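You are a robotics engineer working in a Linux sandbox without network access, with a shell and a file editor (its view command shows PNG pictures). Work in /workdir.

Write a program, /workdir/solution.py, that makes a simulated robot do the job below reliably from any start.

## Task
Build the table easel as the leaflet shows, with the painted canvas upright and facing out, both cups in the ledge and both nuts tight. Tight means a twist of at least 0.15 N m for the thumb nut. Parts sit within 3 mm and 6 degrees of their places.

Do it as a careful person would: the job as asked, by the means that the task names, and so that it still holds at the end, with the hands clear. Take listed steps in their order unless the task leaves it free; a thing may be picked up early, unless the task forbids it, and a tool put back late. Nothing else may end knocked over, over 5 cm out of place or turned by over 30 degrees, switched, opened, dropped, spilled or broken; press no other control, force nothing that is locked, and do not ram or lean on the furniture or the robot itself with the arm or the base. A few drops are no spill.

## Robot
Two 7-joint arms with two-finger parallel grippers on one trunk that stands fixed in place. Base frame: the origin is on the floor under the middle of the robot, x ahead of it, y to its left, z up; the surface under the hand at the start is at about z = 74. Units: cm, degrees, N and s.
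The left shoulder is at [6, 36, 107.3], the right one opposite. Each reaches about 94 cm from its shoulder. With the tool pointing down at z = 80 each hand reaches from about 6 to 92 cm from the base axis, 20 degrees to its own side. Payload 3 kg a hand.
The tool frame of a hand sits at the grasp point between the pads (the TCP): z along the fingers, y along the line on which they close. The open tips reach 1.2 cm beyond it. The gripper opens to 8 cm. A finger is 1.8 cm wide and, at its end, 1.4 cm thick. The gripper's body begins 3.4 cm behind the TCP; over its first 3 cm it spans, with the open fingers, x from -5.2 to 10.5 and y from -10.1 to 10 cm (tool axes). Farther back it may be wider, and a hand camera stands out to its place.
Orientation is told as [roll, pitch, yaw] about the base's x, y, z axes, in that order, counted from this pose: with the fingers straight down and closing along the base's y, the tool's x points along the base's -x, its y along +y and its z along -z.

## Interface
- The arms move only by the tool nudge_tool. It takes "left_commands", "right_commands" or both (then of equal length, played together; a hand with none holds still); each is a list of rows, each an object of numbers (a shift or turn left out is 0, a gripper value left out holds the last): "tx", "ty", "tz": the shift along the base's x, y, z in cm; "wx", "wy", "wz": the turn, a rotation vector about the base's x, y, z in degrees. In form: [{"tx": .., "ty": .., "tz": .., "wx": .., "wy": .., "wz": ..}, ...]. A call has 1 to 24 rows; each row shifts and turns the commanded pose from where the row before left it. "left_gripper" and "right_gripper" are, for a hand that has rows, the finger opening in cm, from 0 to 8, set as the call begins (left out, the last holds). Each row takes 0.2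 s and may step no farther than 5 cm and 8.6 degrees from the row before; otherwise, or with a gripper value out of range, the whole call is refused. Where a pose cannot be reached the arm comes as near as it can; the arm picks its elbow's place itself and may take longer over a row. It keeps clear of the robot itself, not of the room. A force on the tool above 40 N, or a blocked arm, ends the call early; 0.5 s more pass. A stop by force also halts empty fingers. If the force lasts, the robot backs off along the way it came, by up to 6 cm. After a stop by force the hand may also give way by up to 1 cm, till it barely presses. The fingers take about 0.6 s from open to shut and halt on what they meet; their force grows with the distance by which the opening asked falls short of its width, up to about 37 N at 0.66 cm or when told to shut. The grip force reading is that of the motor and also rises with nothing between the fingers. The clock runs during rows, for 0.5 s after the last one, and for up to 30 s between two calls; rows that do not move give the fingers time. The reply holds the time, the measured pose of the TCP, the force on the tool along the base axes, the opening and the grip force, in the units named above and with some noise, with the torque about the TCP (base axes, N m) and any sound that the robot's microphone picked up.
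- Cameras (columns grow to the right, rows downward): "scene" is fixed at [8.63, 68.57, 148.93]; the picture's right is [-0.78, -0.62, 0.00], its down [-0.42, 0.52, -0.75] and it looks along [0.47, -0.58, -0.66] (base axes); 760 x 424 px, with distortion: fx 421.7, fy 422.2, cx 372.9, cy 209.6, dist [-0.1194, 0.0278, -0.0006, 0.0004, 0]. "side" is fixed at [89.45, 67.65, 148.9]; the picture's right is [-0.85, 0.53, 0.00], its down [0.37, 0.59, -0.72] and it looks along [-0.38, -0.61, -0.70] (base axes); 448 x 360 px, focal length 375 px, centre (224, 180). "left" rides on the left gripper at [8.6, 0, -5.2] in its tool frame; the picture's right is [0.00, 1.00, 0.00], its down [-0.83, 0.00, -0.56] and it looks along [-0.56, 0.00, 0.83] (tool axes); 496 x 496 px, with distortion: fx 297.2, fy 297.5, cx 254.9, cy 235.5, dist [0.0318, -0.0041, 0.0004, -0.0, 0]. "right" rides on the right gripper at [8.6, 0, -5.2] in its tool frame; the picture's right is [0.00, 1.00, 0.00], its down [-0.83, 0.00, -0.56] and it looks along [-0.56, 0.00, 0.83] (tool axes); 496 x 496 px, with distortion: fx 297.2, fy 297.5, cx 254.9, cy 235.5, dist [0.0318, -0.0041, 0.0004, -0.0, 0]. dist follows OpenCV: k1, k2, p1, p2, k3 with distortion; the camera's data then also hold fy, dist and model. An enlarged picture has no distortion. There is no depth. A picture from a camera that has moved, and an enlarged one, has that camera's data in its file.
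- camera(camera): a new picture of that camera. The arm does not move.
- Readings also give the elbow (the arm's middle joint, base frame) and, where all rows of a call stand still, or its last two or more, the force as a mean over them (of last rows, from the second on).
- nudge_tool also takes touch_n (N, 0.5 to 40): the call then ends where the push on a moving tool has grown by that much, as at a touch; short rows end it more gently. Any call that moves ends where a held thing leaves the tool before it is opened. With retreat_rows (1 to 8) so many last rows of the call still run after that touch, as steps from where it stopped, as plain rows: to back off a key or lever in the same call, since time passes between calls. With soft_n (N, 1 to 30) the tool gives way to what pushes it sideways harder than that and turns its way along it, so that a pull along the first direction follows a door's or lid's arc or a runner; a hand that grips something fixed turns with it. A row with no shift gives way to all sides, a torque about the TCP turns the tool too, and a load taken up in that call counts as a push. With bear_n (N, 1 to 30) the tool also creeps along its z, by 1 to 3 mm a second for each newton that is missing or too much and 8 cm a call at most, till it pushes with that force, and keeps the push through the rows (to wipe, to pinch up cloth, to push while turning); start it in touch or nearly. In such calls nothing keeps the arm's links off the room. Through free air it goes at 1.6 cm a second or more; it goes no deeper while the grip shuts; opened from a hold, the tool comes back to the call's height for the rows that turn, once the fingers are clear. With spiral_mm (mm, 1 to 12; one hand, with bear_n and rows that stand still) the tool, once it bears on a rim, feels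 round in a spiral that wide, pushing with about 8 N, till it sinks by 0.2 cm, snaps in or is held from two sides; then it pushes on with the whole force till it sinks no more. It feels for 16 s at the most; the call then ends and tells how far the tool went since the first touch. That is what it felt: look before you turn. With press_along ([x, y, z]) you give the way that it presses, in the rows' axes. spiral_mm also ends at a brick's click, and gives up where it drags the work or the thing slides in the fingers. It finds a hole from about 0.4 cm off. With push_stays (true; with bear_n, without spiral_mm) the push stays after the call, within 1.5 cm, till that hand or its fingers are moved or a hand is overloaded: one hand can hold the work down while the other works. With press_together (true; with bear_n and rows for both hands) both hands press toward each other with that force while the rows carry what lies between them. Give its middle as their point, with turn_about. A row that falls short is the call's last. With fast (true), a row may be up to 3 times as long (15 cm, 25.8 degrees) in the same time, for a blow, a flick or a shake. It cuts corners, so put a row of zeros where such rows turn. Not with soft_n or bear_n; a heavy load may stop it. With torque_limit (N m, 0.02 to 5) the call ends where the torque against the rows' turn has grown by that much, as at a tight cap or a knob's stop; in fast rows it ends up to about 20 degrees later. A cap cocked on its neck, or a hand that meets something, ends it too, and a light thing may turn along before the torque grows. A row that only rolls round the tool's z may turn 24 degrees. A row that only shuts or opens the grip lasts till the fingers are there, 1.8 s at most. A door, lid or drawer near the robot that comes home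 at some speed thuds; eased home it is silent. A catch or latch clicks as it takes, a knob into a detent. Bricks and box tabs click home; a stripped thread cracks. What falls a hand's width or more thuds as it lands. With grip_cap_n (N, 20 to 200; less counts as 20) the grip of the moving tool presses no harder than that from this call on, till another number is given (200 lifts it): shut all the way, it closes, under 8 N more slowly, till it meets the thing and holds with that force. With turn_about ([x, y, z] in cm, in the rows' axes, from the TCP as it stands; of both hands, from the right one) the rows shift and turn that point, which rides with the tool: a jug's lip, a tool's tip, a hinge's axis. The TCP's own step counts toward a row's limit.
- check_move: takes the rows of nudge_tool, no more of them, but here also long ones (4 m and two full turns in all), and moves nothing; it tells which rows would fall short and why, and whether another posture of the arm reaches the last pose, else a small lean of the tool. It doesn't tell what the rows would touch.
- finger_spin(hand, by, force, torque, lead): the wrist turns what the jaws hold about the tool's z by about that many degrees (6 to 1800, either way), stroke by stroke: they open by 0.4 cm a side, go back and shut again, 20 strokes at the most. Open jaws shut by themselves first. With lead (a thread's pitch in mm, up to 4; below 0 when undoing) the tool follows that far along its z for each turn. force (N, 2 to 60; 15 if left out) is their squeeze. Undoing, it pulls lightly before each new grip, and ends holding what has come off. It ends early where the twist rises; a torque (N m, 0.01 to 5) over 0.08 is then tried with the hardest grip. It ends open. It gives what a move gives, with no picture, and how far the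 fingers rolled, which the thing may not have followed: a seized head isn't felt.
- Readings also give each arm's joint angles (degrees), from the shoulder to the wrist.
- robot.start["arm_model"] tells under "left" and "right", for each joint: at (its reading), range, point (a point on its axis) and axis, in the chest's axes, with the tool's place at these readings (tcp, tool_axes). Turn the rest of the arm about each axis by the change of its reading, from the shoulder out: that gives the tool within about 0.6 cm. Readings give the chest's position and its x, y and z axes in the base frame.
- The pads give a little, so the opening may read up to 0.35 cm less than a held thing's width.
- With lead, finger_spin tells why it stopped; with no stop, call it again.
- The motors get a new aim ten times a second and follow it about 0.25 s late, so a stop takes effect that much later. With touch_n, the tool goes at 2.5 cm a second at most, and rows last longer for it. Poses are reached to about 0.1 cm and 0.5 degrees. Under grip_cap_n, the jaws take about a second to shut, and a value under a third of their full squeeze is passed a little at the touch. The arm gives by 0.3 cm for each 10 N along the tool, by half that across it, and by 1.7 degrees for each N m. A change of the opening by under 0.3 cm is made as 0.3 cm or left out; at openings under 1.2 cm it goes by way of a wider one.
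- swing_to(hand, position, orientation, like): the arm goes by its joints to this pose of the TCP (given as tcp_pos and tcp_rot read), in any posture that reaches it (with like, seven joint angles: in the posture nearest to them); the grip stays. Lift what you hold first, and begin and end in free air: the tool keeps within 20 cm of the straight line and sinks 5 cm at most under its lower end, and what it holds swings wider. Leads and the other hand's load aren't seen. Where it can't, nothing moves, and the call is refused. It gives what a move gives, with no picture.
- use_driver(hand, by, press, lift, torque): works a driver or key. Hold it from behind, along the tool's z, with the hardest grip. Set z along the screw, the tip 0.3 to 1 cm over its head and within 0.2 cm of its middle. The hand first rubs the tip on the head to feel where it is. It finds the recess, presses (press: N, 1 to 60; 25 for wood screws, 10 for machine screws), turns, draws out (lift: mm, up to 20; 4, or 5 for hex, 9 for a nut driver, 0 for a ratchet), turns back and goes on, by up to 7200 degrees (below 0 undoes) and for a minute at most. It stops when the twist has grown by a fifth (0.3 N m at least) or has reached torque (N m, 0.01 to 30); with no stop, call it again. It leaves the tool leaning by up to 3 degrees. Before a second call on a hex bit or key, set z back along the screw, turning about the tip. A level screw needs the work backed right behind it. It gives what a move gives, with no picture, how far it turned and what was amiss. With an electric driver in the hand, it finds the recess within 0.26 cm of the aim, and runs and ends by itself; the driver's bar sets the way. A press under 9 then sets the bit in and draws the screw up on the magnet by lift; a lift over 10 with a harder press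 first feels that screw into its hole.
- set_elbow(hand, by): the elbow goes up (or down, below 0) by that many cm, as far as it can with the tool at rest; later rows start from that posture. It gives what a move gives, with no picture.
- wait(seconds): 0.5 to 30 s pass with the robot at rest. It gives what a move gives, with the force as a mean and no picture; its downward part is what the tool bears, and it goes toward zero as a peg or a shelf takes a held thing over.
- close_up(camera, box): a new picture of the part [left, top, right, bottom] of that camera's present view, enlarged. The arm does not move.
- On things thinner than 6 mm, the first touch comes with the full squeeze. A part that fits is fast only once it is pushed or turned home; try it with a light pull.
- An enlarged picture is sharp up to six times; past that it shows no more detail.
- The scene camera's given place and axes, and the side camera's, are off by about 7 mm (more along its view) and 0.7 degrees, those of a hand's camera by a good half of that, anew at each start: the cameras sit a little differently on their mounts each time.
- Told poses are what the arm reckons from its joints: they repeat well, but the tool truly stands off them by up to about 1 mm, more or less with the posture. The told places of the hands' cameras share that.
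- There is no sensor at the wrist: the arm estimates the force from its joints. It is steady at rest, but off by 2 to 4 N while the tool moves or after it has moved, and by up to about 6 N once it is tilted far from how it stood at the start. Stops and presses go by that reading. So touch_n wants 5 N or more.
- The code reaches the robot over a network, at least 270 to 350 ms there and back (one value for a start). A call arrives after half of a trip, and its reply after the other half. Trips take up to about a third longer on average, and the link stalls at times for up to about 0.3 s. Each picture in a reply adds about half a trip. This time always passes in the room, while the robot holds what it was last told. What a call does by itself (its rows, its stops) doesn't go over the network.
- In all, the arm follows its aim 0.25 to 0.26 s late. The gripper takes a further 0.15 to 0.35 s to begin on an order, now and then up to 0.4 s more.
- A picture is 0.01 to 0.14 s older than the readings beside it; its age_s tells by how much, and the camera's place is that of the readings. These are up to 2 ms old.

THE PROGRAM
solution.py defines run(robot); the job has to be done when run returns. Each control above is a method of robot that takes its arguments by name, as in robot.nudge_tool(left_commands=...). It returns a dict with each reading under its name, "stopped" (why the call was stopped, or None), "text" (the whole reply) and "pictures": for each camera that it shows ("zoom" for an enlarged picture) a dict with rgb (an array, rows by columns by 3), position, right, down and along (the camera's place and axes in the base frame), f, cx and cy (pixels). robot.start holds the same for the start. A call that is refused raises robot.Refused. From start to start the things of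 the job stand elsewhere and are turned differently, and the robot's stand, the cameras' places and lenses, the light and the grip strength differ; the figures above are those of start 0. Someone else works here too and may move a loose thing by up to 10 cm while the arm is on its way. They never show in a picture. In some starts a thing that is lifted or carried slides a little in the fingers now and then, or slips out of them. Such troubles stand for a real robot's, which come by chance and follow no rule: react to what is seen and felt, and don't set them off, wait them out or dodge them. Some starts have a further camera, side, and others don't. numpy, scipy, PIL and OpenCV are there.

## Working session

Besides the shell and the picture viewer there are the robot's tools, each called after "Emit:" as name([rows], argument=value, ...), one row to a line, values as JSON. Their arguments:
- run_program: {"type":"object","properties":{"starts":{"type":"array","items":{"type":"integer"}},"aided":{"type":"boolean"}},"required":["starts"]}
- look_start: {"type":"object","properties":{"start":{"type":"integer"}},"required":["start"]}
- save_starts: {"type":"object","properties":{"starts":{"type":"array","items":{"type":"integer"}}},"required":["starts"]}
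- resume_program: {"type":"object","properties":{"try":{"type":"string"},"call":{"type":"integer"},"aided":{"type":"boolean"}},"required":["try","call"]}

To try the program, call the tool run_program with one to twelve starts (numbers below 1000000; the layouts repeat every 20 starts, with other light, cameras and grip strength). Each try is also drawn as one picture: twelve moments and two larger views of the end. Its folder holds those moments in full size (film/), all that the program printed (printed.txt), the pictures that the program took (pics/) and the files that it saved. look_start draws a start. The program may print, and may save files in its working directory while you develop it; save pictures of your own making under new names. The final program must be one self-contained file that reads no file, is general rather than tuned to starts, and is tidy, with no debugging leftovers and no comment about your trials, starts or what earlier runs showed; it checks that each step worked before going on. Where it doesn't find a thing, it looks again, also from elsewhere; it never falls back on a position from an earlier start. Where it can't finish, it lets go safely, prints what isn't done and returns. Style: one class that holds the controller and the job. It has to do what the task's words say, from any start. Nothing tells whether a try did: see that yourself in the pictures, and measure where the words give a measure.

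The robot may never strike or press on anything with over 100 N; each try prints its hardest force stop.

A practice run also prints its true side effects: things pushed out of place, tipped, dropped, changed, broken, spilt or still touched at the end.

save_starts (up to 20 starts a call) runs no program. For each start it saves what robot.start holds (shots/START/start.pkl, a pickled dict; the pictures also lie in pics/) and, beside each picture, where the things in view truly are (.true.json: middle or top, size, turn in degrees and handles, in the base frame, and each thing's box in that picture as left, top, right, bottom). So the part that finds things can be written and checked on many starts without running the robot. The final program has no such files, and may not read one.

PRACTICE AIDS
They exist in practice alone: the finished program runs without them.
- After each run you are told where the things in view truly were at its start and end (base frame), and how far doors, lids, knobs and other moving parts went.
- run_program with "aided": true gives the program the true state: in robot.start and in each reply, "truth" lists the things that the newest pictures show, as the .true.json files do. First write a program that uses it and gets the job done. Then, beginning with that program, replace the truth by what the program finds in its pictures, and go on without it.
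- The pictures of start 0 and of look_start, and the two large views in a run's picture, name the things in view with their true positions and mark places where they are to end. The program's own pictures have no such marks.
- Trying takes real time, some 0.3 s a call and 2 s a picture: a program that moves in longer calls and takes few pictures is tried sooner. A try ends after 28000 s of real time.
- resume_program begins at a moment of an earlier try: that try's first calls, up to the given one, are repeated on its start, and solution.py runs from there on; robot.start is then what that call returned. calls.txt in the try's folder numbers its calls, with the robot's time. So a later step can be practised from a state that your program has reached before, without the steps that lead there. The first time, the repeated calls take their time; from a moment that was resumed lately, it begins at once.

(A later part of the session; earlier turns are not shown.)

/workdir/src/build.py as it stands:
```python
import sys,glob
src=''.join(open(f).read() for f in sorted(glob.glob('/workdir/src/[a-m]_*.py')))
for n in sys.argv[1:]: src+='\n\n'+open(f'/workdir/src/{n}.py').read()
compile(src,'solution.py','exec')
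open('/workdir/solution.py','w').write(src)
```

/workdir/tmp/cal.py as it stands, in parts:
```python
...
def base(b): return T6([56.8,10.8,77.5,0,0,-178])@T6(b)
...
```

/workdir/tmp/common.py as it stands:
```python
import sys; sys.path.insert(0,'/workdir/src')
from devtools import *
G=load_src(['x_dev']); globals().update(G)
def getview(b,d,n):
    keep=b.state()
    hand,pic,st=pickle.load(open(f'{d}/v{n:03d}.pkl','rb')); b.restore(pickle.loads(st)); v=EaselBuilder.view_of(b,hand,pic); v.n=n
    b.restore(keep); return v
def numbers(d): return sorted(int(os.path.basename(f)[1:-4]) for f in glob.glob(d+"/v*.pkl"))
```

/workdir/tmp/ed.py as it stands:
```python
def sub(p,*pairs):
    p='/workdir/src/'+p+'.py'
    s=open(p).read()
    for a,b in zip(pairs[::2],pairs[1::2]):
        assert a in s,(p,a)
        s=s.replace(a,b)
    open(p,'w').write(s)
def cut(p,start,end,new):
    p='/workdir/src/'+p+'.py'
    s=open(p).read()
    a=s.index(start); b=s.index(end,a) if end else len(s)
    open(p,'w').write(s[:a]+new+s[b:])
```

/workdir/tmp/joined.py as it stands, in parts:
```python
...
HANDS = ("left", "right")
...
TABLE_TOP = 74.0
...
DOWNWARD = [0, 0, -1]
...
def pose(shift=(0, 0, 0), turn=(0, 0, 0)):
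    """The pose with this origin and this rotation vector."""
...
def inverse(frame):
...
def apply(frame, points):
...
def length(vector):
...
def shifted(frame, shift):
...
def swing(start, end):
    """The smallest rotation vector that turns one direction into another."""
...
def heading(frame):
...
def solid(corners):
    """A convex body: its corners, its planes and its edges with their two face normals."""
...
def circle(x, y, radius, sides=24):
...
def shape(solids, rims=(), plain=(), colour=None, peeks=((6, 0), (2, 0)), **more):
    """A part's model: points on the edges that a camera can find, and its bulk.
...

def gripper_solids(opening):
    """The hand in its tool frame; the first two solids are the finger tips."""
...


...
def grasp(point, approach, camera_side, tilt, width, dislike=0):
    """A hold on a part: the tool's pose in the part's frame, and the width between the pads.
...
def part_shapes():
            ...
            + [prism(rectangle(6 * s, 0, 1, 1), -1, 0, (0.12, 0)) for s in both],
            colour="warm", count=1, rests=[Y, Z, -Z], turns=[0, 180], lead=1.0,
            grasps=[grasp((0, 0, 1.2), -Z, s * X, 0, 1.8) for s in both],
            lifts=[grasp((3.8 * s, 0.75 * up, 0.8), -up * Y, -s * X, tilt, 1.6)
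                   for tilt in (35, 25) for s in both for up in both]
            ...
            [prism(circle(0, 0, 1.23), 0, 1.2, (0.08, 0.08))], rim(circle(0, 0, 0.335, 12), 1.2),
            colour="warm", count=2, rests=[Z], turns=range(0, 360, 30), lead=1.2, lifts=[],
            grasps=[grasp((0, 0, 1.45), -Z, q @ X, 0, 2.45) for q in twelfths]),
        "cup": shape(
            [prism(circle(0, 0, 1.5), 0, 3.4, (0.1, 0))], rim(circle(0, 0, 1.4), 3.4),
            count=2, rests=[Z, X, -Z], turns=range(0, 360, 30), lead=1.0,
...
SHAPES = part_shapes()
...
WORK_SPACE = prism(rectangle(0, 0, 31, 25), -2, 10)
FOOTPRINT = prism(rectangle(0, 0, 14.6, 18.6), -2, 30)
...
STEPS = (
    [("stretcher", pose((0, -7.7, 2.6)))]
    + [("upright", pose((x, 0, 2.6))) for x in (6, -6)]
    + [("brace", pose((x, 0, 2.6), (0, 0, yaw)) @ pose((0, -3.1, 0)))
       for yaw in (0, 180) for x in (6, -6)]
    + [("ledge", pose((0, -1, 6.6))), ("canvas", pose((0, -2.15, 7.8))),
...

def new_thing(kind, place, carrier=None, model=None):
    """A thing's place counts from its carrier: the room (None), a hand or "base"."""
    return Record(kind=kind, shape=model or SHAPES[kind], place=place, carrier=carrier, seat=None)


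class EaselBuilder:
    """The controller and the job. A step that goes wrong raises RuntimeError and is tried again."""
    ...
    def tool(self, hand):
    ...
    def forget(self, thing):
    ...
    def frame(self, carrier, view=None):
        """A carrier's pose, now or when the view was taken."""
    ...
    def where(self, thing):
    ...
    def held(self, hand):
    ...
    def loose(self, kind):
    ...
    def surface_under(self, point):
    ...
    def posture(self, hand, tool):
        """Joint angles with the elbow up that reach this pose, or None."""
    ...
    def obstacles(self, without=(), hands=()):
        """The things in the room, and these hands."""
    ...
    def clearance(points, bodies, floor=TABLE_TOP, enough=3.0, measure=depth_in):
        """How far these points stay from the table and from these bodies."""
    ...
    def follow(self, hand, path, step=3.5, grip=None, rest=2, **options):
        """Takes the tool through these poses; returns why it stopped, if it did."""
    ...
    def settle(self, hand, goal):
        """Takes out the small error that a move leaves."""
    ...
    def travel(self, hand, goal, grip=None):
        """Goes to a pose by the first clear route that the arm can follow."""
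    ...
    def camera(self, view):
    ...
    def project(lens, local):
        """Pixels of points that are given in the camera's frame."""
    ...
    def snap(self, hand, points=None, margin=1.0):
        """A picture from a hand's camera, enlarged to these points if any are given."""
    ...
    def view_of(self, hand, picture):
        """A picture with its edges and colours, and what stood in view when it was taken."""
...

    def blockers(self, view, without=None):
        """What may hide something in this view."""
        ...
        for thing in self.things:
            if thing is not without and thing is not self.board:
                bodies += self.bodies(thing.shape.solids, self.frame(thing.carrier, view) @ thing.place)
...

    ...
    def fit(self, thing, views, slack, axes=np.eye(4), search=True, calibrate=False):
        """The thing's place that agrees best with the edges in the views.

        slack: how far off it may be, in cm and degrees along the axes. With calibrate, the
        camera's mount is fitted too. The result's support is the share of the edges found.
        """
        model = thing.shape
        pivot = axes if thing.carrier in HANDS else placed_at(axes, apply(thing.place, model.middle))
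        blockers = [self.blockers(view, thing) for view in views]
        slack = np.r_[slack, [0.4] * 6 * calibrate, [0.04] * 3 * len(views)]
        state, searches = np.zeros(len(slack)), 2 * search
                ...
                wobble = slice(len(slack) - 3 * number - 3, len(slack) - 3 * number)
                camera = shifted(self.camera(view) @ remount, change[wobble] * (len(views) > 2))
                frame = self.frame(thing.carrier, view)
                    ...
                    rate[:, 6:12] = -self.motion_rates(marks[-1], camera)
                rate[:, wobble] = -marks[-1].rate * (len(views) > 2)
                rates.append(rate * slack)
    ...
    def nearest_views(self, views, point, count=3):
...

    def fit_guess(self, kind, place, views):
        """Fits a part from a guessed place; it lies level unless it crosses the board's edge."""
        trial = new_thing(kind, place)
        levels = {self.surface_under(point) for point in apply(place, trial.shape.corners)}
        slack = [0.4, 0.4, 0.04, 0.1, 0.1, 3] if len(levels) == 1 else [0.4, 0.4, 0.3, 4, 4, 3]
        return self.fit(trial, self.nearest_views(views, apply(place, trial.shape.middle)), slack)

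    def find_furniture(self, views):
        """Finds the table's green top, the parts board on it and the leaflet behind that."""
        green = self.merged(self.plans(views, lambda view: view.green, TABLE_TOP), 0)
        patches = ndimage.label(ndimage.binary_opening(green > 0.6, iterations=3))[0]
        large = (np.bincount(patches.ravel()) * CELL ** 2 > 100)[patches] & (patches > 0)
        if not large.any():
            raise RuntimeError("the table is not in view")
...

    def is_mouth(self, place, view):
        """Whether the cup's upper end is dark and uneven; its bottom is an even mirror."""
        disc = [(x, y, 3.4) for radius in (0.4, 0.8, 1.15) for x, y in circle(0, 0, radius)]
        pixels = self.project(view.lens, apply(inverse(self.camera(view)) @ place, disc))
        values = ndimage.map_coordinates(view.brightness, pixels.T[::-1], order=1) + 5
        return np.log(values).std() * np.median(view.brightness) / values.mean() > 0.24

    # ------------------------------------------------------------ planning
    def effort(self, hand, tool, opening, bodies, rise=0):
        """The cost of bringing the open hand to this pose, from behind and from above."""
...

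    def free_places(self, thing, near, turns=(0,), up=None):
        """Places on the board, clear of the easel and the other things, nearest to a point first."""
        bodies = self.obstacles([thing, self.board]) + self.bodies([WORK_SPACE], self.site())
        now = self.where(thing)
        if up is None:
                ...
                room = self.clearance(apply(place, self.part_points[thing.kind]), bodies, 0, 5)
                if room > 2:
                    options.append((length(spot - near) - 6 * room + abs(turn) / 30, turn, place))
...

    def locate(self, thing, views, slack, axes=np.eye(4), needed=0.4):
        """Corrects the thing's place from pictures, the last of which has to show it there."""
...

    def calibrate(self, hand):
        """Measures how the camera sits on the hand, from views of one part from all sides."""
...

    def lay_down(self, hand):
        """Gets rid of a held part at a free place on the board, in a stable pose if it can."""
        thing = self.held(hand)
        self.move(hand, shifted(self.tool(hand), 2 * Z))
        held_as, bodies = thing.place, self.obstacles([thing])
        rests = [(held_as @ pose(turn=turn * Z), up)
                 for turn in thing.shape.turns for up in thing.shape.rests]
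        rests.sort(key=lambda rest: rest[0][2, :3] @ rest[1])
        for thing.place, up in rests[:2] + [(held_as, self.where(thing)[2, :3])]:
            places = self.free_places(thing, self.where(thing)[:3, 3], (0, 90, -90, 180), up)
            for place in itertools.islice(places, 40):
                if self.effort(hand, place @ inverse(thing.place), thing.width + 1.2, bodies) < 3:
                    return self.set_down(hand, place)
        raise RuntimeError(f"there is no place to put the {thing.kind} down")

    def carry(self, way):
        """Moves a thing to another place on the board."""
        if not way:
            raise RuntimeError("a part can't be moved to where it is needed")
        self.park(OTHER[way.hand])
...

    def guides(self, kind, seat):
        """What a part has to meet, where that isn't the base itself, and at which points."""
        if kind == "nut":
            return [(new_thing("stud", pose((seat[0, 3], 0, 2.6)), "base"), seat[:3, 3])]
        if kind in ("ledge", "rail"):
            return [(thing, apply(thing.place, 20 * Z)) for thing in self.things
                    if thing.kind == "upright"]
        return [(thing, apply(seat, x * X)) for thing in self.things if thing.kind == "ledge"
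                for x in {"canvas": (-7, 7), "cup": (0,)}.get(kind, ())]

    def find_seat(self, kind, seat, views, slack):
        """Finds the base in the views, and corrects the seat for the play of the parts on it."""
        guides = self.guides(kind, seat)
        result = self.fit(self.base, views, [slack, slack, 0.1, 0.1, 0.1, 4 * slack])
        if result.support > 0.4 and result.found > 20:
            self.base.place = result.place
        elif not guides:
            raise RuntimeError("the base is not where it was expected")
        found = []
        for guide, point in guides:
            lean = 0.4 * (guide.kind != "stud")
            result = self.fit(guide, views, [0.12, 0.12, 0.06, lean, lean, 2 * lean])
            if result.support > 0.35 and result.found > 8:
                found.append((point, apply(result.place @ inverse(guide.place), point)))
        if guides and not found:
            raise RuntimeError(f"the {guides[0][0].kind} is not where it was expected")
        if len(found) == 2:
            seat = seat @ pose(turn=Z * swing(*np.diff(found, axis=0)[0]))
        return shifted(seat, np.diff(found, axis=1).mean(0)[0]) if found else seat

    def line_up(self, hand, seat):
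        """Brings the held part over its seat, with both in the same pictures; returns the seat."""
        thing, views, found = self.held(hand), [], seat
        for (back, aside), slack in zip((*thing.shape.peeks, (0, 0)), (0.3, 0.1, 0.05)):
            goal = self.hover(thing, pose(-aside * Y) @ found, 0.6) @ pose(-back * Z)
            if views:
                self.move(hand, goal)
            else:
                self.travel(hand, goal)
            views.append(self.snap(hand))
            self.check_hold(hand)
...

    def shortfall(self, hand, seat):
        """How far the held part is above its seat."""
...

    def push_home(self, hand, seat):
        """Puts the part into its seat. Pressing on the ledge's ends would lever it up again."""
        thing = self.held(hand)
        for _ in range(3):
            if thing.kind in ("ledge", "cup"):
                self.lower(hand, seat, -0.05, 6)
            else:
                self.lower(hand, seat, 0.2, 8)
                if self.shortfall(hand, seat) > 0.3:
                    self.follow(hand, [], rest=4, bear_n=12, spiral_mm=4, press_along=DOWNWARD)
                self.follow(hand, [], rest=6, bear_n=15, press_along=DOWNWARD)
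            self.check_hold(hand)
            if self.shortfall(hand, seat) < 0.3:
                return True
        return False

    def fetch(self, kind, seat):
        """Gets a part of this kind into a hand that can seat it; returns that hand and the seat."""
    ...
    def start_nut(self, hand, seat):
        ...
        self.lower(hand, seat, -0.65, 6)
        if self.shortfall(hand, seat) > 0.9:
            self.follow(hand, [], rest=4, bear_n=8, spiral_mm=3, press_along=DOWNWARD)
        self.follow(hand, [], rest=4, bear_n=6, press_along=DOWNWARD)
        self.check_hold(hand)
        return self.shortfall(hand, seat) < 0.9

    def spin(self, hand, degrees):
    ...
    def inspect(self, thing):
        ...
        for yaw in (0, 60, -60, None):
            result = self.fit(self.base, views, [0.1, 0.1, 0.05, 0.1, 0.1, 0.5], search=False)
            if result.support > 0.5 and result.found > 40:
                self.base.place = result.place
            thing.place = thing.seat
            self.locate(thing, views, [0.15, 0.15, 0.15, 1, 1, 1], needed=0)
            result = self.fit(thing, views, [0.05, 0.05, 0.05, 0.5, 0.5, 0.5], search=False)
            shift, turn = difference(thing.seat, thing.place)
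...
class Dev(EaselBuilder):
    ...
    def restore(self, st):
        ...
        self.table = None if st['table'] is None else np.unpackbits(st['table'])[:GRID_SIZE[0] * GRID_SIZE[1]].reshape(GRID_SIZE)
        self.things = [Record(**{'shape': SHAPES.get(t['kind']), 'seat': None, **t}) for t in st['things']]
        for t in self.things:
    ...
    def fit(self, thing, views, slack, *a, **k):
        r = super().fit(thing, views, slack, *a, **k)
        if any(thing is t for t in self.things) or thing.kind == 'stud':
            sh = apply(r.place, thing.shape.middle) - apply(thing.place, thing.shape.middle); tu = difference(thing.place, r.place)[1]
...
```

View /workdir/tmp/a.png

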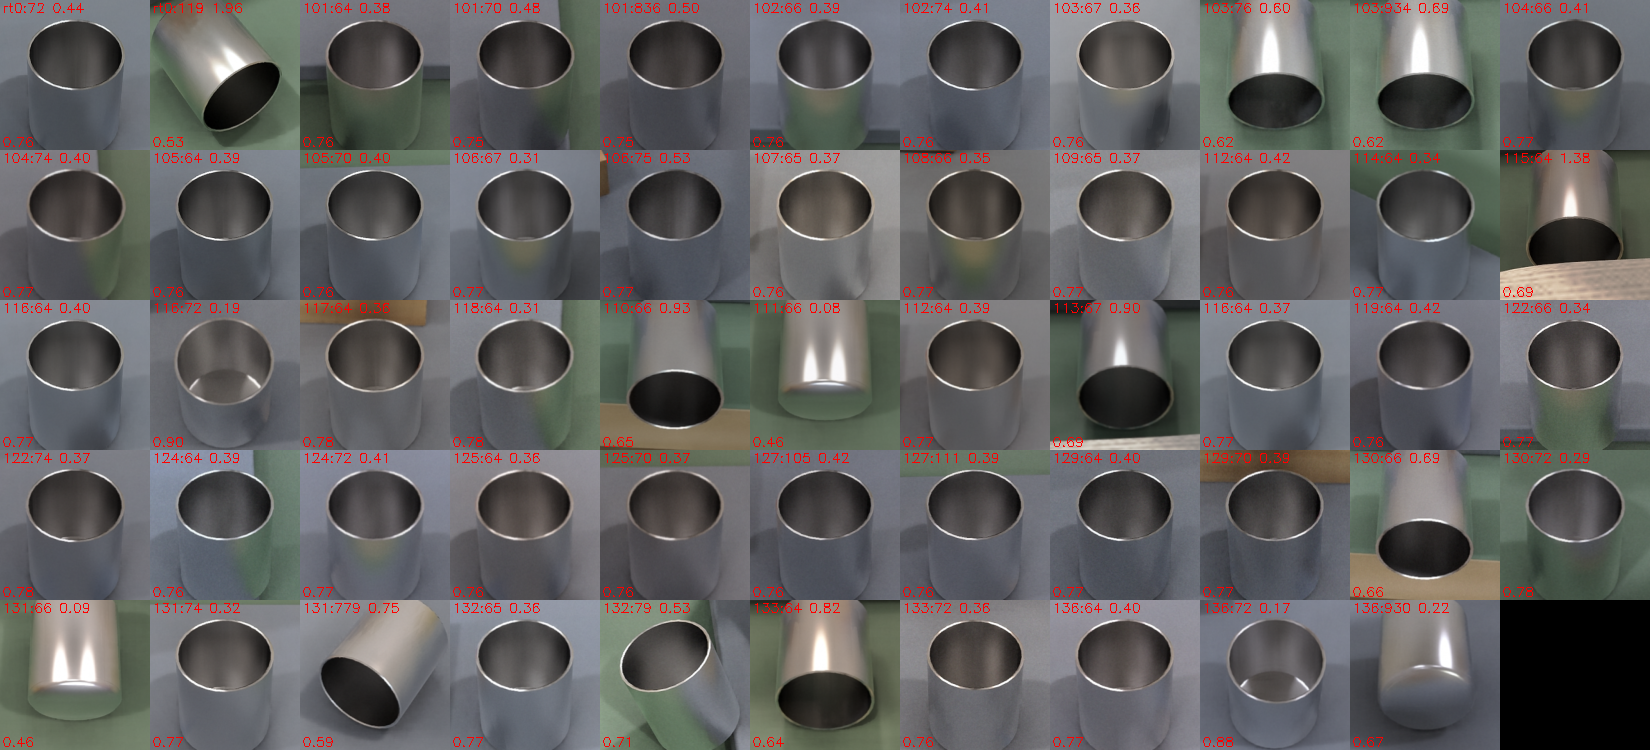

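```bash
cd /workdir && export OMP_NUM_THREADS=1; cat > tmp/t1.py <<'E'
from common import *
for d,n,place in pickle.load(open('tmp/mouths.pkl','rb')):
    b=offline(f'{d}/v{n:03d}.pkl'); v=getview(b,d,n); cam=b.camera(v)
    rings=np.array([[(x,y,3.4) for x,y in circle(0,0,r,48)] for r in np.arange(0.4,1.61,.05)])
    px=b.project(v.lens,apply(inverse(cam)@place,rings))
    L=np.log(ndimage.map_coordinates(v.brightness,[px[...,1],px[...,0]],order=1)+5)
    inner=L[:16]; dark=np.log(np.median(v.brightness)+5)-inner.mean()
    step=(L[20:23].max(0)-L[17]) # r 1.4..1.5 vs 1.25
    # sharp rise going outward
    rise=(L[19:24]-L[17:22]).max(0)
    print(d[-3:],n,'dark %.2f'%dark,'std %.2f'%inner.std(),'step',np.percentile(step,[25,50,75]),'rise',np.percentile(rise,[25,50,75]))
E
python3 tmp/t1.py | sort -k9,9 | sed 's/\[ /[/g; s/  */ /g'
```

```text
136 930 dark 0.33 std 0.17 step [-0. 0.01 0.1 ] rise [0. 0.02 0.07]
131 66 dark 0.12 std 0.06 step [-0.2 -0.02 0.06] rise [0.03 0.04 0.09]
111 66 dark 0.16 std 0.06 step [-0.21 0. 0.09] rise [0.03 0.06 0.09]
132 65 dark 0.55 std 0.18 step [0.8 1.03 1.19] rise [0.76 1.03 1.29]
106 75 dark 0.62 std 0.27 step [0.8 1.05 1.36] rise [0.82 1.03 1.44]
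122 74 dark 0.53 std 0.19 step [0.8 1.1 1.37] rise [0.81 1.19 1.4 ]
106 67 dark 0.45 std 0.18 step [0.9 1.14 1.31] rise [0.96 1.15 1.4 ]
115 64 dark 1.03 std 0.65 step [0.1 1.2 1.45] rise [0.1 0.93 1.37]
116 72 dark 0.23 std 0.15 step [0.37 0.48 0.61] rise [0.35 0.48 0.68]
136 72 dark 0.27 std 0.14 step [0.41 0.57 0.62] rise [0.41 0.56 0.73]
114 64 dark 0.55 std 0.18 step [0.61 0.85 1.16] rise [0.57 0.84 1.21]
130 72 dark 0.35 std 0.19 step [0.72 0.95 1.08] rise [0.71 0.97 1.2 ]
129 70 dark 0.51 std 0.23 step [0.56 0.97 1.35] rise [0.57 1. 1.43]
131 74 dark 0.43 std 0.19 step [0.75 0.98 1.25] rise [0.68 1.08 1.28]
131 779 dark 1.39 std 0.17 step [0.39 1.01 1.41] rise [0.81 1.25 1.5 ]
118 64 dark 0.43 std 0.18 step [0.79 1.02 1.24] rise [0.76 1.01 1.27]
105 70 dark 0.51 std 0.21 step [0.71 1.03 1.35] rise [0.77 1.21 1.46]
113 67 dark 1.23 std 0.24 step [0.87 1.04 1.39] rise [0.75 0.97 1.43]
109 65 dark 0.52 std 0.19 step [0.83 1.05 1.31] rise [0.84 1.11 1.42]
125 70 dark 0.51 std 0.20 step [0.67 1.07 1.3 ] rise [0.6 0.99 1.27]
136 64 dark 0.59 std 0.20 step [0.79 1.07 1.32] rise [0.79 1.14 1.32]
116 64 dark 0.56 std 0.19 step [0.78 1.08 1.28] rise [0.83 1.14 1.37]
101 64 dark 0.40 std 0.23 step [0.66 1.09 1.34] rise [0.62 1.11 1.5 ]
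103 67 dark 0.52 std 0.20 step [0.81 1.09 1.26] rise [0.83 1.11 1.47]
112 64 dark 0.60 std 0.19 step [0.86 1.11 1.39] rise [0.91 1.19 1.44]
125 64 dark 0.52 std 0.19 step [0.76 1.11 1.26] rise [0.74 1.01 1.22]
102 74 dark 0.58 std 0.20 step [0.87 1.12 1.4 ] rise [0.89 1.18 1.46]
117 64 dark 0.51 std 0.19 step [0.88 1.12 1.33] rise [0.88 1.11 1.42]
104 74 dark 0.55 std 0.21 step [0.87 1.13 1.4 ] rise [0.85 1.18 1.34]
116 64 dark 0.59 std 0.20 step [0.81 1.13 1.34] rise [0.87 1.2 1.44]
124 64 dark 0.55 std 0.21 step [0.88 1.13 1.35] rise [0.91 1.19 1.39]
103 934 dark 1.17 std 0.20 step [0.71 1.15 1.4 ] rise [0.74 0.98 1.45]
107 65 dark 0.53 std 0.19 step [0.86 1.15 1.29] rise [0.82 1.09 1.41]
112 64 dark 0.59 std 0.20 step [0.83 1.15 1.4 ] rise [0.93 1.26 1.42]
119 64 dark 0.60 std 0.20 step [0.71 1.15 1.35] rise [0.68 1.06 1.42]
127 105 dark 0.58 std 0.21 step [0.86 1.15 1.4 ] rise [0.86 1.22 1.48]
127 111 dark 0.51 std 0.21 step [0.85 1.15 1.34] rise [0.93 1.17 1.4 ]
105 64 dark 0.52 std 0.21 step [0.71 1.16 1.41] rise [0.77 1.28 1.58]
124 72 dark 0.58 std 0.21 step [0.81 1.16 1.31] rise [0.79 1.05 1.34]
122 66 dark 0.47 std 0.20 step [0.92 1.17 1.26] rise [0.92 1.15 1.37]
133 72 dark 0.56 std 0.19 step [0.91 1.17 1.24] rise [0.95 1.12 1.34]
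129 64 dark 0.53 std 0.21 step [0.82 1.18 1.42] rise [0.87 1.27 1.45]
133 64 dark 1.18 std 0.22 step [0.91 1.19 1.52] rise [0.78 0.99 1.66]
102 66 dark 0.48 std 0.22 step [0.96 1.21 1.29] rise [0.95 1.2 1.42]
103 76 dark 1.13 std 0.20 step [0.69 1.21 1.42] rise [0.7 0.99 1.48]
132 79 dark 0.60 std 0.27 step [0.78 1.21 1.57] rise [0.78 1.19 1.58]
108 66 dark 0.50 std 0.20 step [0.92 1.23 1.36] rise [0.94 1.27 1.48]
rt0 72 dark 0.63 std 0.21 step [0.89 1.24 1.46] rise [0.94 1.35 1.53]
104 66 dark 0.62 std 0.20 step [0.92 1.25 1.36] rise [0.96 1.24 1.47]
101 836 dark 0.67 std 0.22 step [0.99 1.3 1.51] rise [1. 1.29 1.58]
101 70 dark 0.59 std 0.23 step [0.93 1.32 1.52] rise [0.97 1.29 1.69]
130 66 dark 1.19 std 0.20 step [1.31 1.54 1.63] rise [1.08 1.29 1.61]
110 66 dark 1.36 std 0.23 step [1.45 1.66 1.8 ] rise [1.19 1.35 1.67]
rt0 119 dark 1.62 std 0.37 step [1.52 2. 2.4 ] rise [1.25 1.96 2.33]
```

```bash
cd /workdir && cat > tmp/e.py <<'E'
from ed import *
sub('a_model',
'''def gripper_solids(opening):''',
'''def joined(parts):
    """One model of several wooden parts, each given as its model and its pose."""
    def turned(name):
        return np.concatenate([getattr(model, name) @ frame[:3, :3].T for model, frame in parts])

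    return Record(
        solids=[solid(apply(frame, body.corners)) for model, frame in parts for body in model.solids],
        points=np.concatenate([apply(frame, model.points) for model, frame in parts]),
        edge=np.concatenate([model.edge + 1000 * n for n, (model, _) in enumerate(parts)]),
        sharp=np.concatenate([model.sharp for model, _ in parts]),
        along=turned("along"), normals=turned("normals"), middle=parts[0][0].middle, colour="warm")


def gripper_solids(opening):''',
'''rests=[Y, Z, -Z], turns=[0, 180], lead=1.0,
''','''rests=[Y, Z, -Z], turns=[0, 180], lead=1.0,
            peeks=((5, 4), (1.5, 3.2)),
''',
'''turns=range(0, 360, 30), lead=1.2, lifts=[],
''','''turns=range(0, 360, 30), lead=1.2,
            lifts=[grasp(offset * q @ X + 1.65 * Z, -Z, q @ X, tilt, 2.45, 0.8)
                   for tilt, offset in ((22, 0.3), (44, -0.2), (-22, -0.3)) for q in twelfths],
''')
sub('b_motion',
'''def new_thing(kind, place, carrier=None, model=None):
    """A thing's place counts from its carrier: the room (None), a hand or "base"."""
    return Record(kind=kind, shape=model or SHAPES[kind], place=place, carrier=carrier, seat=None)
''','''def new_thing(kind, place, carrier=None, model=None, parts=()):
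    """A thing's place counts from its carrier: the room (None), a hand or "base".

    parts: the known things that it stands for or belongs to, and that so can't hide it.
    """
    return Record(kind=kind, shape=model or SHAPES[kind], place=place, carrier=carrier, seat=None,
                  parts=parts)
''')
sub('c_vision',
'''    def blockers(self, view, without=None):''','''    def blockers(self, view, without=()):''',
'''            if thing is not without and thing is not self.board:''',
'''            if not any(thing is other for other in (self.board, *without)):''',
'''self.blockers(view, thing) for view''','''self.blockers(view, (thing, *thing.parts)) for view''',
'''        slack = np.r_[slack, [0.4] * 6 * calibrate, [0.04] * 3 * len(views)]''',
'''        slack = np.r_[slack, [0.4] * 6 * calibrate, [0] * 3, [0.05] * 3 * (len(views) - 1)]''',
'''camera = shifted(self.camera(view) @ remount, change[wobble] * (len(views) > 2))''','''camera = shifted(self.camera(view) @ remount, change[wobble])''',
'''rate[:, wobble] = -marks[-1].rate * (len(views) > 2)''','''rate[:, wobble] = -marks[-1].rate''',
'''        camera's mount is fitted too. The result's support is the share of the edges found.
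''','''        camera's mount is fitted too. Each view but the last may wobble a little, as the arm's
        error changes with its posture. The result's support is the share of the edges found.
''')
cut('d_find','    def is_mouth(',None,'''    def is_mouth(self, place, view):
        """Whether the cup's upper end has a thin, bright rim; its bottom is an even mirror."""
        rings = [[(x, y, 3.4) for x, y in circle(0, 0, r)] for r in np.linspace(1.25, 1.55, 7)]
        pixels = self.project(view.lens, apply(inverse(self.camera(view)) @ place, rings))
        values = np.log(ndimage.map_coordinates(view.brightness, pixels.T[::-1], order=1) + 5)
        return np.median((values[:, 2:] - values[:, :-2]).max(1)) > 0.2
''')
cut('d_find','    def fit_guess(','    def find_furniture','''    def fit_guess(self, kind, place, views):
        """Fits a part from a guessed place; it lies level unless it leans on something."""
        model = SHAPES[kind]
        views = self.nearest_views(views, apply(place, model.middle))
        level = self.fit(new_thing(kind, place), views, [0.4, 0.4, 0.04, 0.1, 0.1, 3])
        if level.support > 0.8:
            return level
        leaning = self.fit(new_thing(kind, place), views, [0.4, 0.4, 0.4, 4, 4, 3])
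        middle = apply(leaning.place, model.middle)
        sunk = apply(leaning.place, model.corners)[:, 2].min() < TABLE_TOP - 0.4
        return leaning if leaning.found > 1.2 * level.found and not sunk else level

''')
sub('d_find','''        middle = apply(leaning.place, model.middle)
''','')
sub('e_plan',
'''    def free_places(self, thing, near, turns=(0,), up=None):
        """Places on the board, clear of the easel and the other things, nearest to a point first."""
        bodies = self.obstacles([thing, self.board]) + self.bodies([WORK_SPACE], self.site())
''','''    def free_places(self, thing, near, turns=(0,), up=None, tight=False):
        """Places on the board, clear of the other things, nearest to a point first.

        Unless they may be tight, they leave room to work round the easel.
        """
        bodies = self.obstacles([thing, self.board])
        bodies += self.bodies([FOOTPRINT if tight else WORK_SPACE], self.site())
''',
'''                if room > 2:''','''                if room > (0.8 if tight else 2):''')
cut('f_handle','    def locate(self','    def calibrate','''    def best_fit(self, thing, views, slack, axes=np.eye(4)):
        """The fit next to the known place or, if that one is poor, a better one from farther off."""
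        result = self.fit(thing, views, slack, axes, search=False)
        for enough, widening, gain in ((0.93, 1, 1), (0.75, 4, 1.15)):
            if result.supports[-1] < enough:
                wider = self.fit(thing, views, np.multiply(slack, widening), axes)
                result = wider if wider.found > gain * result.found else result
        return result

    def locate(self, thing, views, slack, axes=np.eye(4), needed=0.4):
        """Corrects the thing's place from pictures, the last of which has to show it there."""
        result = self.best_fit(thing, views, slack, axes)
        if result.supports[-1] < needed * (0.7 if thing.kind == "cup" else 1):
            if thing.carrier is None and thing is not self.base:
                self.forget(thing)
            raise RuntimeError(f"the {thing.kind} is not where it was expected")
        thing.place = result.place

    def find_easel(self, views, slack, without=None):
        """Corrects the base's place from it and the ledge and rail on it; tells if they showed."""
        parts = [thing for thing in self.things if thing.kind in ("ledge", "rail")
                 and thing.carrier == "base" and thing is not without]
        model = joined([(self.base.shape, np.eye(4))] + [(part.shape, part.place) for part in parts])
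        origin = self.base.place[:3, 3]
        height = self.surface_under(origin) + np.clip(origin[2] - self.surface_under(origin), -0.2, 0.2)
        level = pose([*origin[:2], height], heading(self.base.place) * Z)
        result = self.best_fit(new_thing("easel", level, None, model, (self.base, *parts)), views,
                               [slack, slack, 0.1, 0.1, 0.1, 4 * slack])
        showed = result.supports[-1] > 0.4 and result.found > 20
        if showed:
            self.base.place = result.place
        return showed

''')
cut('f_handle','    def lay_down(','    def carry(','''    def lay_down(self, hand):
        """Gets rid of a held part at a free place on the board, in a stable pose if it can."""
        thing = self.held(hand)
        self.move(hand, shifted(self.tool(hand), 2 * Z))
        held_as, bodies = thing.place, self.obstacles([thing])
        rests = [(held_as @ pose(turn=turn * Z), up)
                 for turn in thing.shape.turns for up in thing.shape.rests]
        rests.sort(key=lambda rest: rest[0][2, :3] @ rest[1])
        rests = rests[:2] + [(held_as, self.where(thing)[2, :3])]
        for (thing.place, up), tight in itertools.product(rests, (False, True)):
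            places = self.free_places(thing, self.where(thing)[:3, 3], (0, 90, -90, 180), up, tight)
            for place in itertools.islice(places, 60):
                if self.effort(hand, place @ inverse(thing.place), thing.width + 1.2, bodies) < 3:
                    return self.set_down(hand, place)
        self.follow(hand, [shifted(self.tool(hand), -35 * Z)], step=0.5, touch_n=5)
        self.forget(thing)
        return self.let_go(hand)

''')
cut('f_handle','    def guides(','    def shortfall','''    def guides(self, kind, seat):
        """What a part has to meet, where that isn't the base itself, and at which points."""
        uprights = [thing for thing in self.things if thing.kind == "upright"]
        if kind == "nut":
            stud = new_thing("stud", pose((seat[0, 3], 0, 2.6)), "base", parts=uprights)
            return [(stud, seat[:3, 3])]
        if kind in ("ledge", "rail"):
            return [(thing, apply(thing.place, 20 * Z)) for thing in uprights]
        return [(thing, apply(seat, x * X)) for thing in self.things if thing.kind == "ledge"
                for x in {"canvas": (-7, 7), "cup": (0,)}.get(kind, ())]

    def find_seat(self, kind, seat, views, slack):
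        """Finds the easel in the views, and corrects the seat for the play of the parts on it."""
        showed, found = self.find_easel(views, slack), []
        for guide, point in self.guides(kind, seat):
            lean = 0.4 * (guide.kind != "stud")
            result = self.fit(guide, views, [0.12, 0.12, 0.06, lean, lean, 2 * lean])
            if result.support > 0.35 and result.found > 8:
                found.append((point, apply(result.place @ inverse(guide.place), point)))
        if not showed and not found:
            raise RuntimeError("the easel is not where it was expected")
        if len(found) == 2:
            seat = seat @ pose(turn=Z * swing(*np.diff(found, axis=0)[0]))
        return shifted(seat, np.diff(found, axis=1).mean(0)[0]) if found else seat

    def line_up(self, hand, seat):
        """Brings the held part over its seat, with both in the same pictures; returns the seat."""
        thing, views, found = self.held(hand), [], seat
        for (back, aside), slack in zip((*thing.shape.peeks, (0, 0)), (0.3, 0.1, 0.05)):
            goal = self.hover(thing, pose(-aside * Y) @ found, 0.6) @ pose(-back * Z)
            if views:
                self.move(hand, goal)
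            else:
                self.travel(hand, goal)
            if back:
                self.check_hold(hand)
            if back and thing.kind in ("rail", "nut", "cup"):
                views += [self.snap(hand, apply(self.base.place, [point]), 2.5)
                          for _, point in self.guides(thing.kind, seat)]
            views.append(self.snap(hand))
            found = self.find_seat(thing.kind, seat, views, slack)
        self.settle(hand, self.hover(thing, found, 0.4))
        return found

''')
cut('f_handle','    def push_home(','    def fetch','''    def push_home(self, hand, seat):
        """Puts the part into its seat. Pressing on the ledge's ends would lever it up again."""
        thing = self.held(hand)
        for feel in (False, True, False):
            if thing.kind in ("ledge", "cup"):
                self.lower(hand, seat, -0.05, 6)
            else:
                self.lower(hand, seat, 0.2, 8)
                if feel and self.shortfall(hand, seat) > thing.shape.lead / 2:
                    self.follow(hand, [], rest=4, bear_n=12, spiral_mm=4, press_along=DOWNWARD)
                self.follow(hand, [], rest=8, bear_n=15, press_along=DOWNWARD)
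            self.check_hold(hand)
            if self.shortfall(hand, seat) < 0.3:
                return True
        return False

''')
sub('f_handle',
'''        if self.shortfall(hand, seat) > 0.9:
            self.follow(hand, [], rest=4, bear_n=8, spiral_mm=3, press_along=DOWNWARD)
        self.follow(hand, [], rest=4, bear_n=6, press_along=DOWNWARD)
''','''        self.follow(hand, [], rest=4, bear_n=6, press_along=DOWNWARD)
        if self.shortfall(hand, seat) > 0.9:
            self.follow(hand, [], rest=4, bear_n=8, spiral_mm=3, press_along=DOWNWARD)
''',
'''            result = self.fit(self.base, views, [0.1, 0.1, 0.05, 0.1, 0.1, 0.5], search=False)
            if result.support > 0.5 and result.found > 40:
                self.base.place = result.place
            thing.place = thing.seat
''','''            thing.place = thing.seat
            self.find_easel(views, 0.25, thing)
''')
sub('x_dev',"'seat': None, **t}","'seat': None, 'parts': (), **t}","thing.kind == 'stud'","thing.kind in ('stud', 'easel')")
E
cd tmp && python3 e.py && cd .. && export OMP_NUM_THREADS=1 && cat > tmp/t1.py <<'E'
from common import *
# replay line-ups/inspections of the late steps with the joined model
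for run,lo,hi in (('034_start127',600,900),('034_start124',700,1000)):
    d='/workdir/runs/'+run; ns=[n for n in numbers(d) if lo<n<hi]
    b=offline(f'{d}/v{ns[0]:03d}.pkl'); B=b.base.place; b.verbose=0
    for n in ns:
        hand,pic,st=pickle.load(open(f'{d}/v{n:03d}.pkl','rb'))
        if pic['f']>320: continue
        b.restore(pickle.loads(st)); old=b.base.place
        if length(b.tool(hand)[:2,3]-B[:2,3])>18 or b.tool(hand)[2,3]>111: continue
        v=EaselBuilder.view_of(b,hand,pic); v.n=n; b.base.place=B
        keep=b.best_fit; out=[]
        b.best_fit=lambda *a,**k:(out.append(keep(*a,**k)),out[-1])[1]
        t0=time.time(); ok=b.find_easel([v],.25); del b.best_fit; B=b.base.place
        print(run[-3:],n,hand,getattr(b.held(hand),'kind',''),'old',old[:3,3],'%.1f'%heading(old),'new',B[:3,3],'%.1f'%heading(B),ok,'%.2f %d %.1fs'%(out[0].support,out[0].found,time.time()-t0))
E
python3 tmp/t1.py
```

```text
127 635 right  old [53.49 19.44 74.87] -88.9 new [53.59 19.45 74.85] -88.6 True 0.70 176 0.3s
127 669 left nut old [53.63 19.5  74.84] -89.0 new [53.62 19.42 74.97] -88.5 True 0.72 181 0.4s
127 716 left nut old [53.64 19.43 74.99] -89.0 new [53.61 19.44 74.96] -88.5 True 0.73 190 0.3s
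127 763 left nut old [53.62 19.45 75.  ] -89.0 new [53.59 19.42 74.96] -88.5 True 0.74 188 0.3s
127 767 left nut old [53.6  19.43 74.99] -89.0 new [53.62 19.41 74.93] -88.5 True 0.75 182 0.3s
127 771 left nut old [53.62 19.4  74.92] -89.0 new [53.61 19.41 74.89] -88.5 True 0.72 179 0.4s
127 809 left  old [53.63 19.4  74.9 ] -89.0 new [53.63 19.38 74.92] -89.0 True 0.87 199 0.3s
127 825 right cup old [53.61 19.4  74.91] -89.0 new [53.57 19.41 74.87] -89.3 True 0.86 154 0.2s
127 829 right cup old [53.57 19.43 74.88] -89.2 new [53.56 19.43 74.89] -89.1 True 0.87 138 0.2s
127 833 right cup old [53.57 19.44 74.88] -89.2 new [53.56 19.45 74.92] -89.2 True 0.84 116 0.2s
127 843 right  old [53.57 19.45 74.89] -89.2 new [53.55 19.42 74.9 ] -89.1 True 0.83 116 0.2s
127 860 left cup old [53.56 19.44 74.88] -89.1 new [53.68 19.43 74.91] -89.1 True 0.82 171 0.2s
127 864 left cup old [53.73 19.2  74.75] -89.1 new [53.69 19.4  74.92] -89.0 True 0.82 141 0.2s
127 868 left cup old [53.78 19.05 74.69] -89.2 new [53.69 19.41 74.92] -89.1 True 0.80 104 0.2s
127 878 left  old [53.79 18.98 74.67] -89.2 new [53.68 19.44 74.93] -89.0 True 0.79 117 0.2s
124 709 right nut old [51.79 16.73 75.01] -87.9 new [51.81 16.78 74.92] -87.9 True 0.91 193 0.2s
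124 713 right nut old [51.8  16.75 75.01] -88.0 new [51.78 16.79 74.97] -87.9 True 0.80 185 0.2s
124 717 right nut old [51.79 16.76 74.99] -88.0 new [51.78 16.78 74.97] -87.9 True 0.82 190 0.2s
124 753 right  old [51.79 16.76 74.99] -88.0 new [51.82 16.82 75.01] -87.6 True 0.69 193 0.3s
124 767 right nut old [51.85 16.86 74.97] -88.0 new [51.66 16.76 75.  ] -87.7 True 0.77 180 0.2s
124 815 left nut old [52.62 16.79 75.  ] -88.0 new [51.8  16.83 75.01] -87.9 True 0.81 238 0.3s
124 819 left nut old [51.8  16.82 75.04] -88.1 new [51.81 16.79 74.98] -87.9 True 0.86 205 0.2s
124 823 left nut old [51.79 16.81 75.05] -88.1 new [51.78 16.8  74.98] -88.0 True 0.88 197 0.2s
124 865 right  old [51.78 16.81 75.04] -88.1 new [51.78 16.67 75.11] -88.0 True 0.81 86 0.1s
124 879 right cup old [51.78 16.81 75.04] -88.1 new [51.83 16.73 74.94] -88.2 True 0.87 151 0.2s
124 883 right cup old [51.84 16.78 74.98] -88.2 new [51.82 16.75 74.95] -88.2 True 0.86 137 0.1s
124 887 right cup old [51.84 16.78 74.97] -88.2 new [51.78 16.74 74.96] -88.2 True 0.82 115 0.1s
124 895 right  old [51.84 16.81 74.96] -88.2 new [51.81 16.74 74.95] -88.1 True 0.80 107 0.1s
124 912 left cup old [51.82 16.81 74.97] -88.2 new [51.79 16.76 74.93] -88.2 True 0.83 156 0.2s
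124 916 left cup old [51.81 16.61 74.87] -88.3 new [51.77 16.79 74.93] -88.2 True 0.79 132 0.2s
124 920 left cup old [51.84 16.46 74.79] -88.3 new [51.81 16.82 74.97] -88.1 True 0.78 102 0.1s
124 928 left  old [51.86 16.39 74.75] -88.4 new [51.78 16.79 74.94] -88.3 True 0.78 113 0.2s
```

```bash
cd /workdir && export OMP_NUM_THREADS=1 && cat > tmp/t1.py <<'E'
from common import *
from why import why
for run,n in (('034_start129',780),('034_start132',720)):
    d='/workdir/runs/'+run
    ns=[k for k in numbers(d) if k>n]
    b=offline(f'{d}/v{ns[0]:03d}.pkl')
    th=b.loose('nut')[0]; t0=time.time()
    w=b.staging_way([th],STEPS[11][1],{})
    print(w and (w.hand,w.cost,w.place[:3,3],(th.place@w.hold.frame)[:3,[0,2]].T),time.time()-t0)
# map of where a nut can be lifted round the easel
keep=th.place
for y in range(16,-19,-3):
    row=''
    for x in range(-24,25,2):
        th.place=pose(apply(b.base.place,(x,y,0))); th.place[2,3]=b.surface_under(th.place[:3,3])
        if b.clearance(apply(th.place,b.part_points['nut']),b.obstacles([th,b.board]),0)<0: row+='#'; continue
        bodies=b.obstacles([th]); ok=False
        for h in th.shape.grasps+th.shape.lifts:
            if any(b.effort(hand,th.place@h.frame,h.width+.9,bodies)<4 for hand in HANDS): ok=True; break
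        row+='.' if ok and h.dislike==0 else 't' if ok else 'X'
    print('%3d'%y,row,flush=True)
E
python3 tmp/t1.py
```

```text
('left', np.float64(1.5323327224057957), array([62.68, 59.56, 74.87]), array([[-0.01,  0.72,  0.7 ],
       [-0.01,  0.7 , -0.72]])) 46.414294719696045
('left', np.float64(1.5087726739257215), array([60.51, 55.82, 74.87]), array([[ 0.01,  0.72,  0.69],
       [ 0.01,  0.69, -0.72]])) 46.802468061447144
 16 .......ttttttttt.....##..
 13 ....ttttttttttttt..XX##Xt
 10 .....ttt#########t....X##
  7 ....tttX#########Xt....##
  4 ....tttX###XtX###Xttt....
  1 ...tttXX#########XXttt...
 -2 ...tttXX#########XXttt...
 -5 ....tttX###XXX###Xttt....
 -8 .....ttX###XXX###ttt.....
-11 .........................
-14 .tttt....................
-17 tttt.....................
```

```bash
cd /workdir && python3 src/build.py x_dev x_run1 && cat tmp/dev.json && rm -rf runs/032* runs/033* && df -h /workdir | tail -1
```

```text
{"verbose":1,"tries":8}
/dev/vda        252G  8.9G   73G  11% /
```

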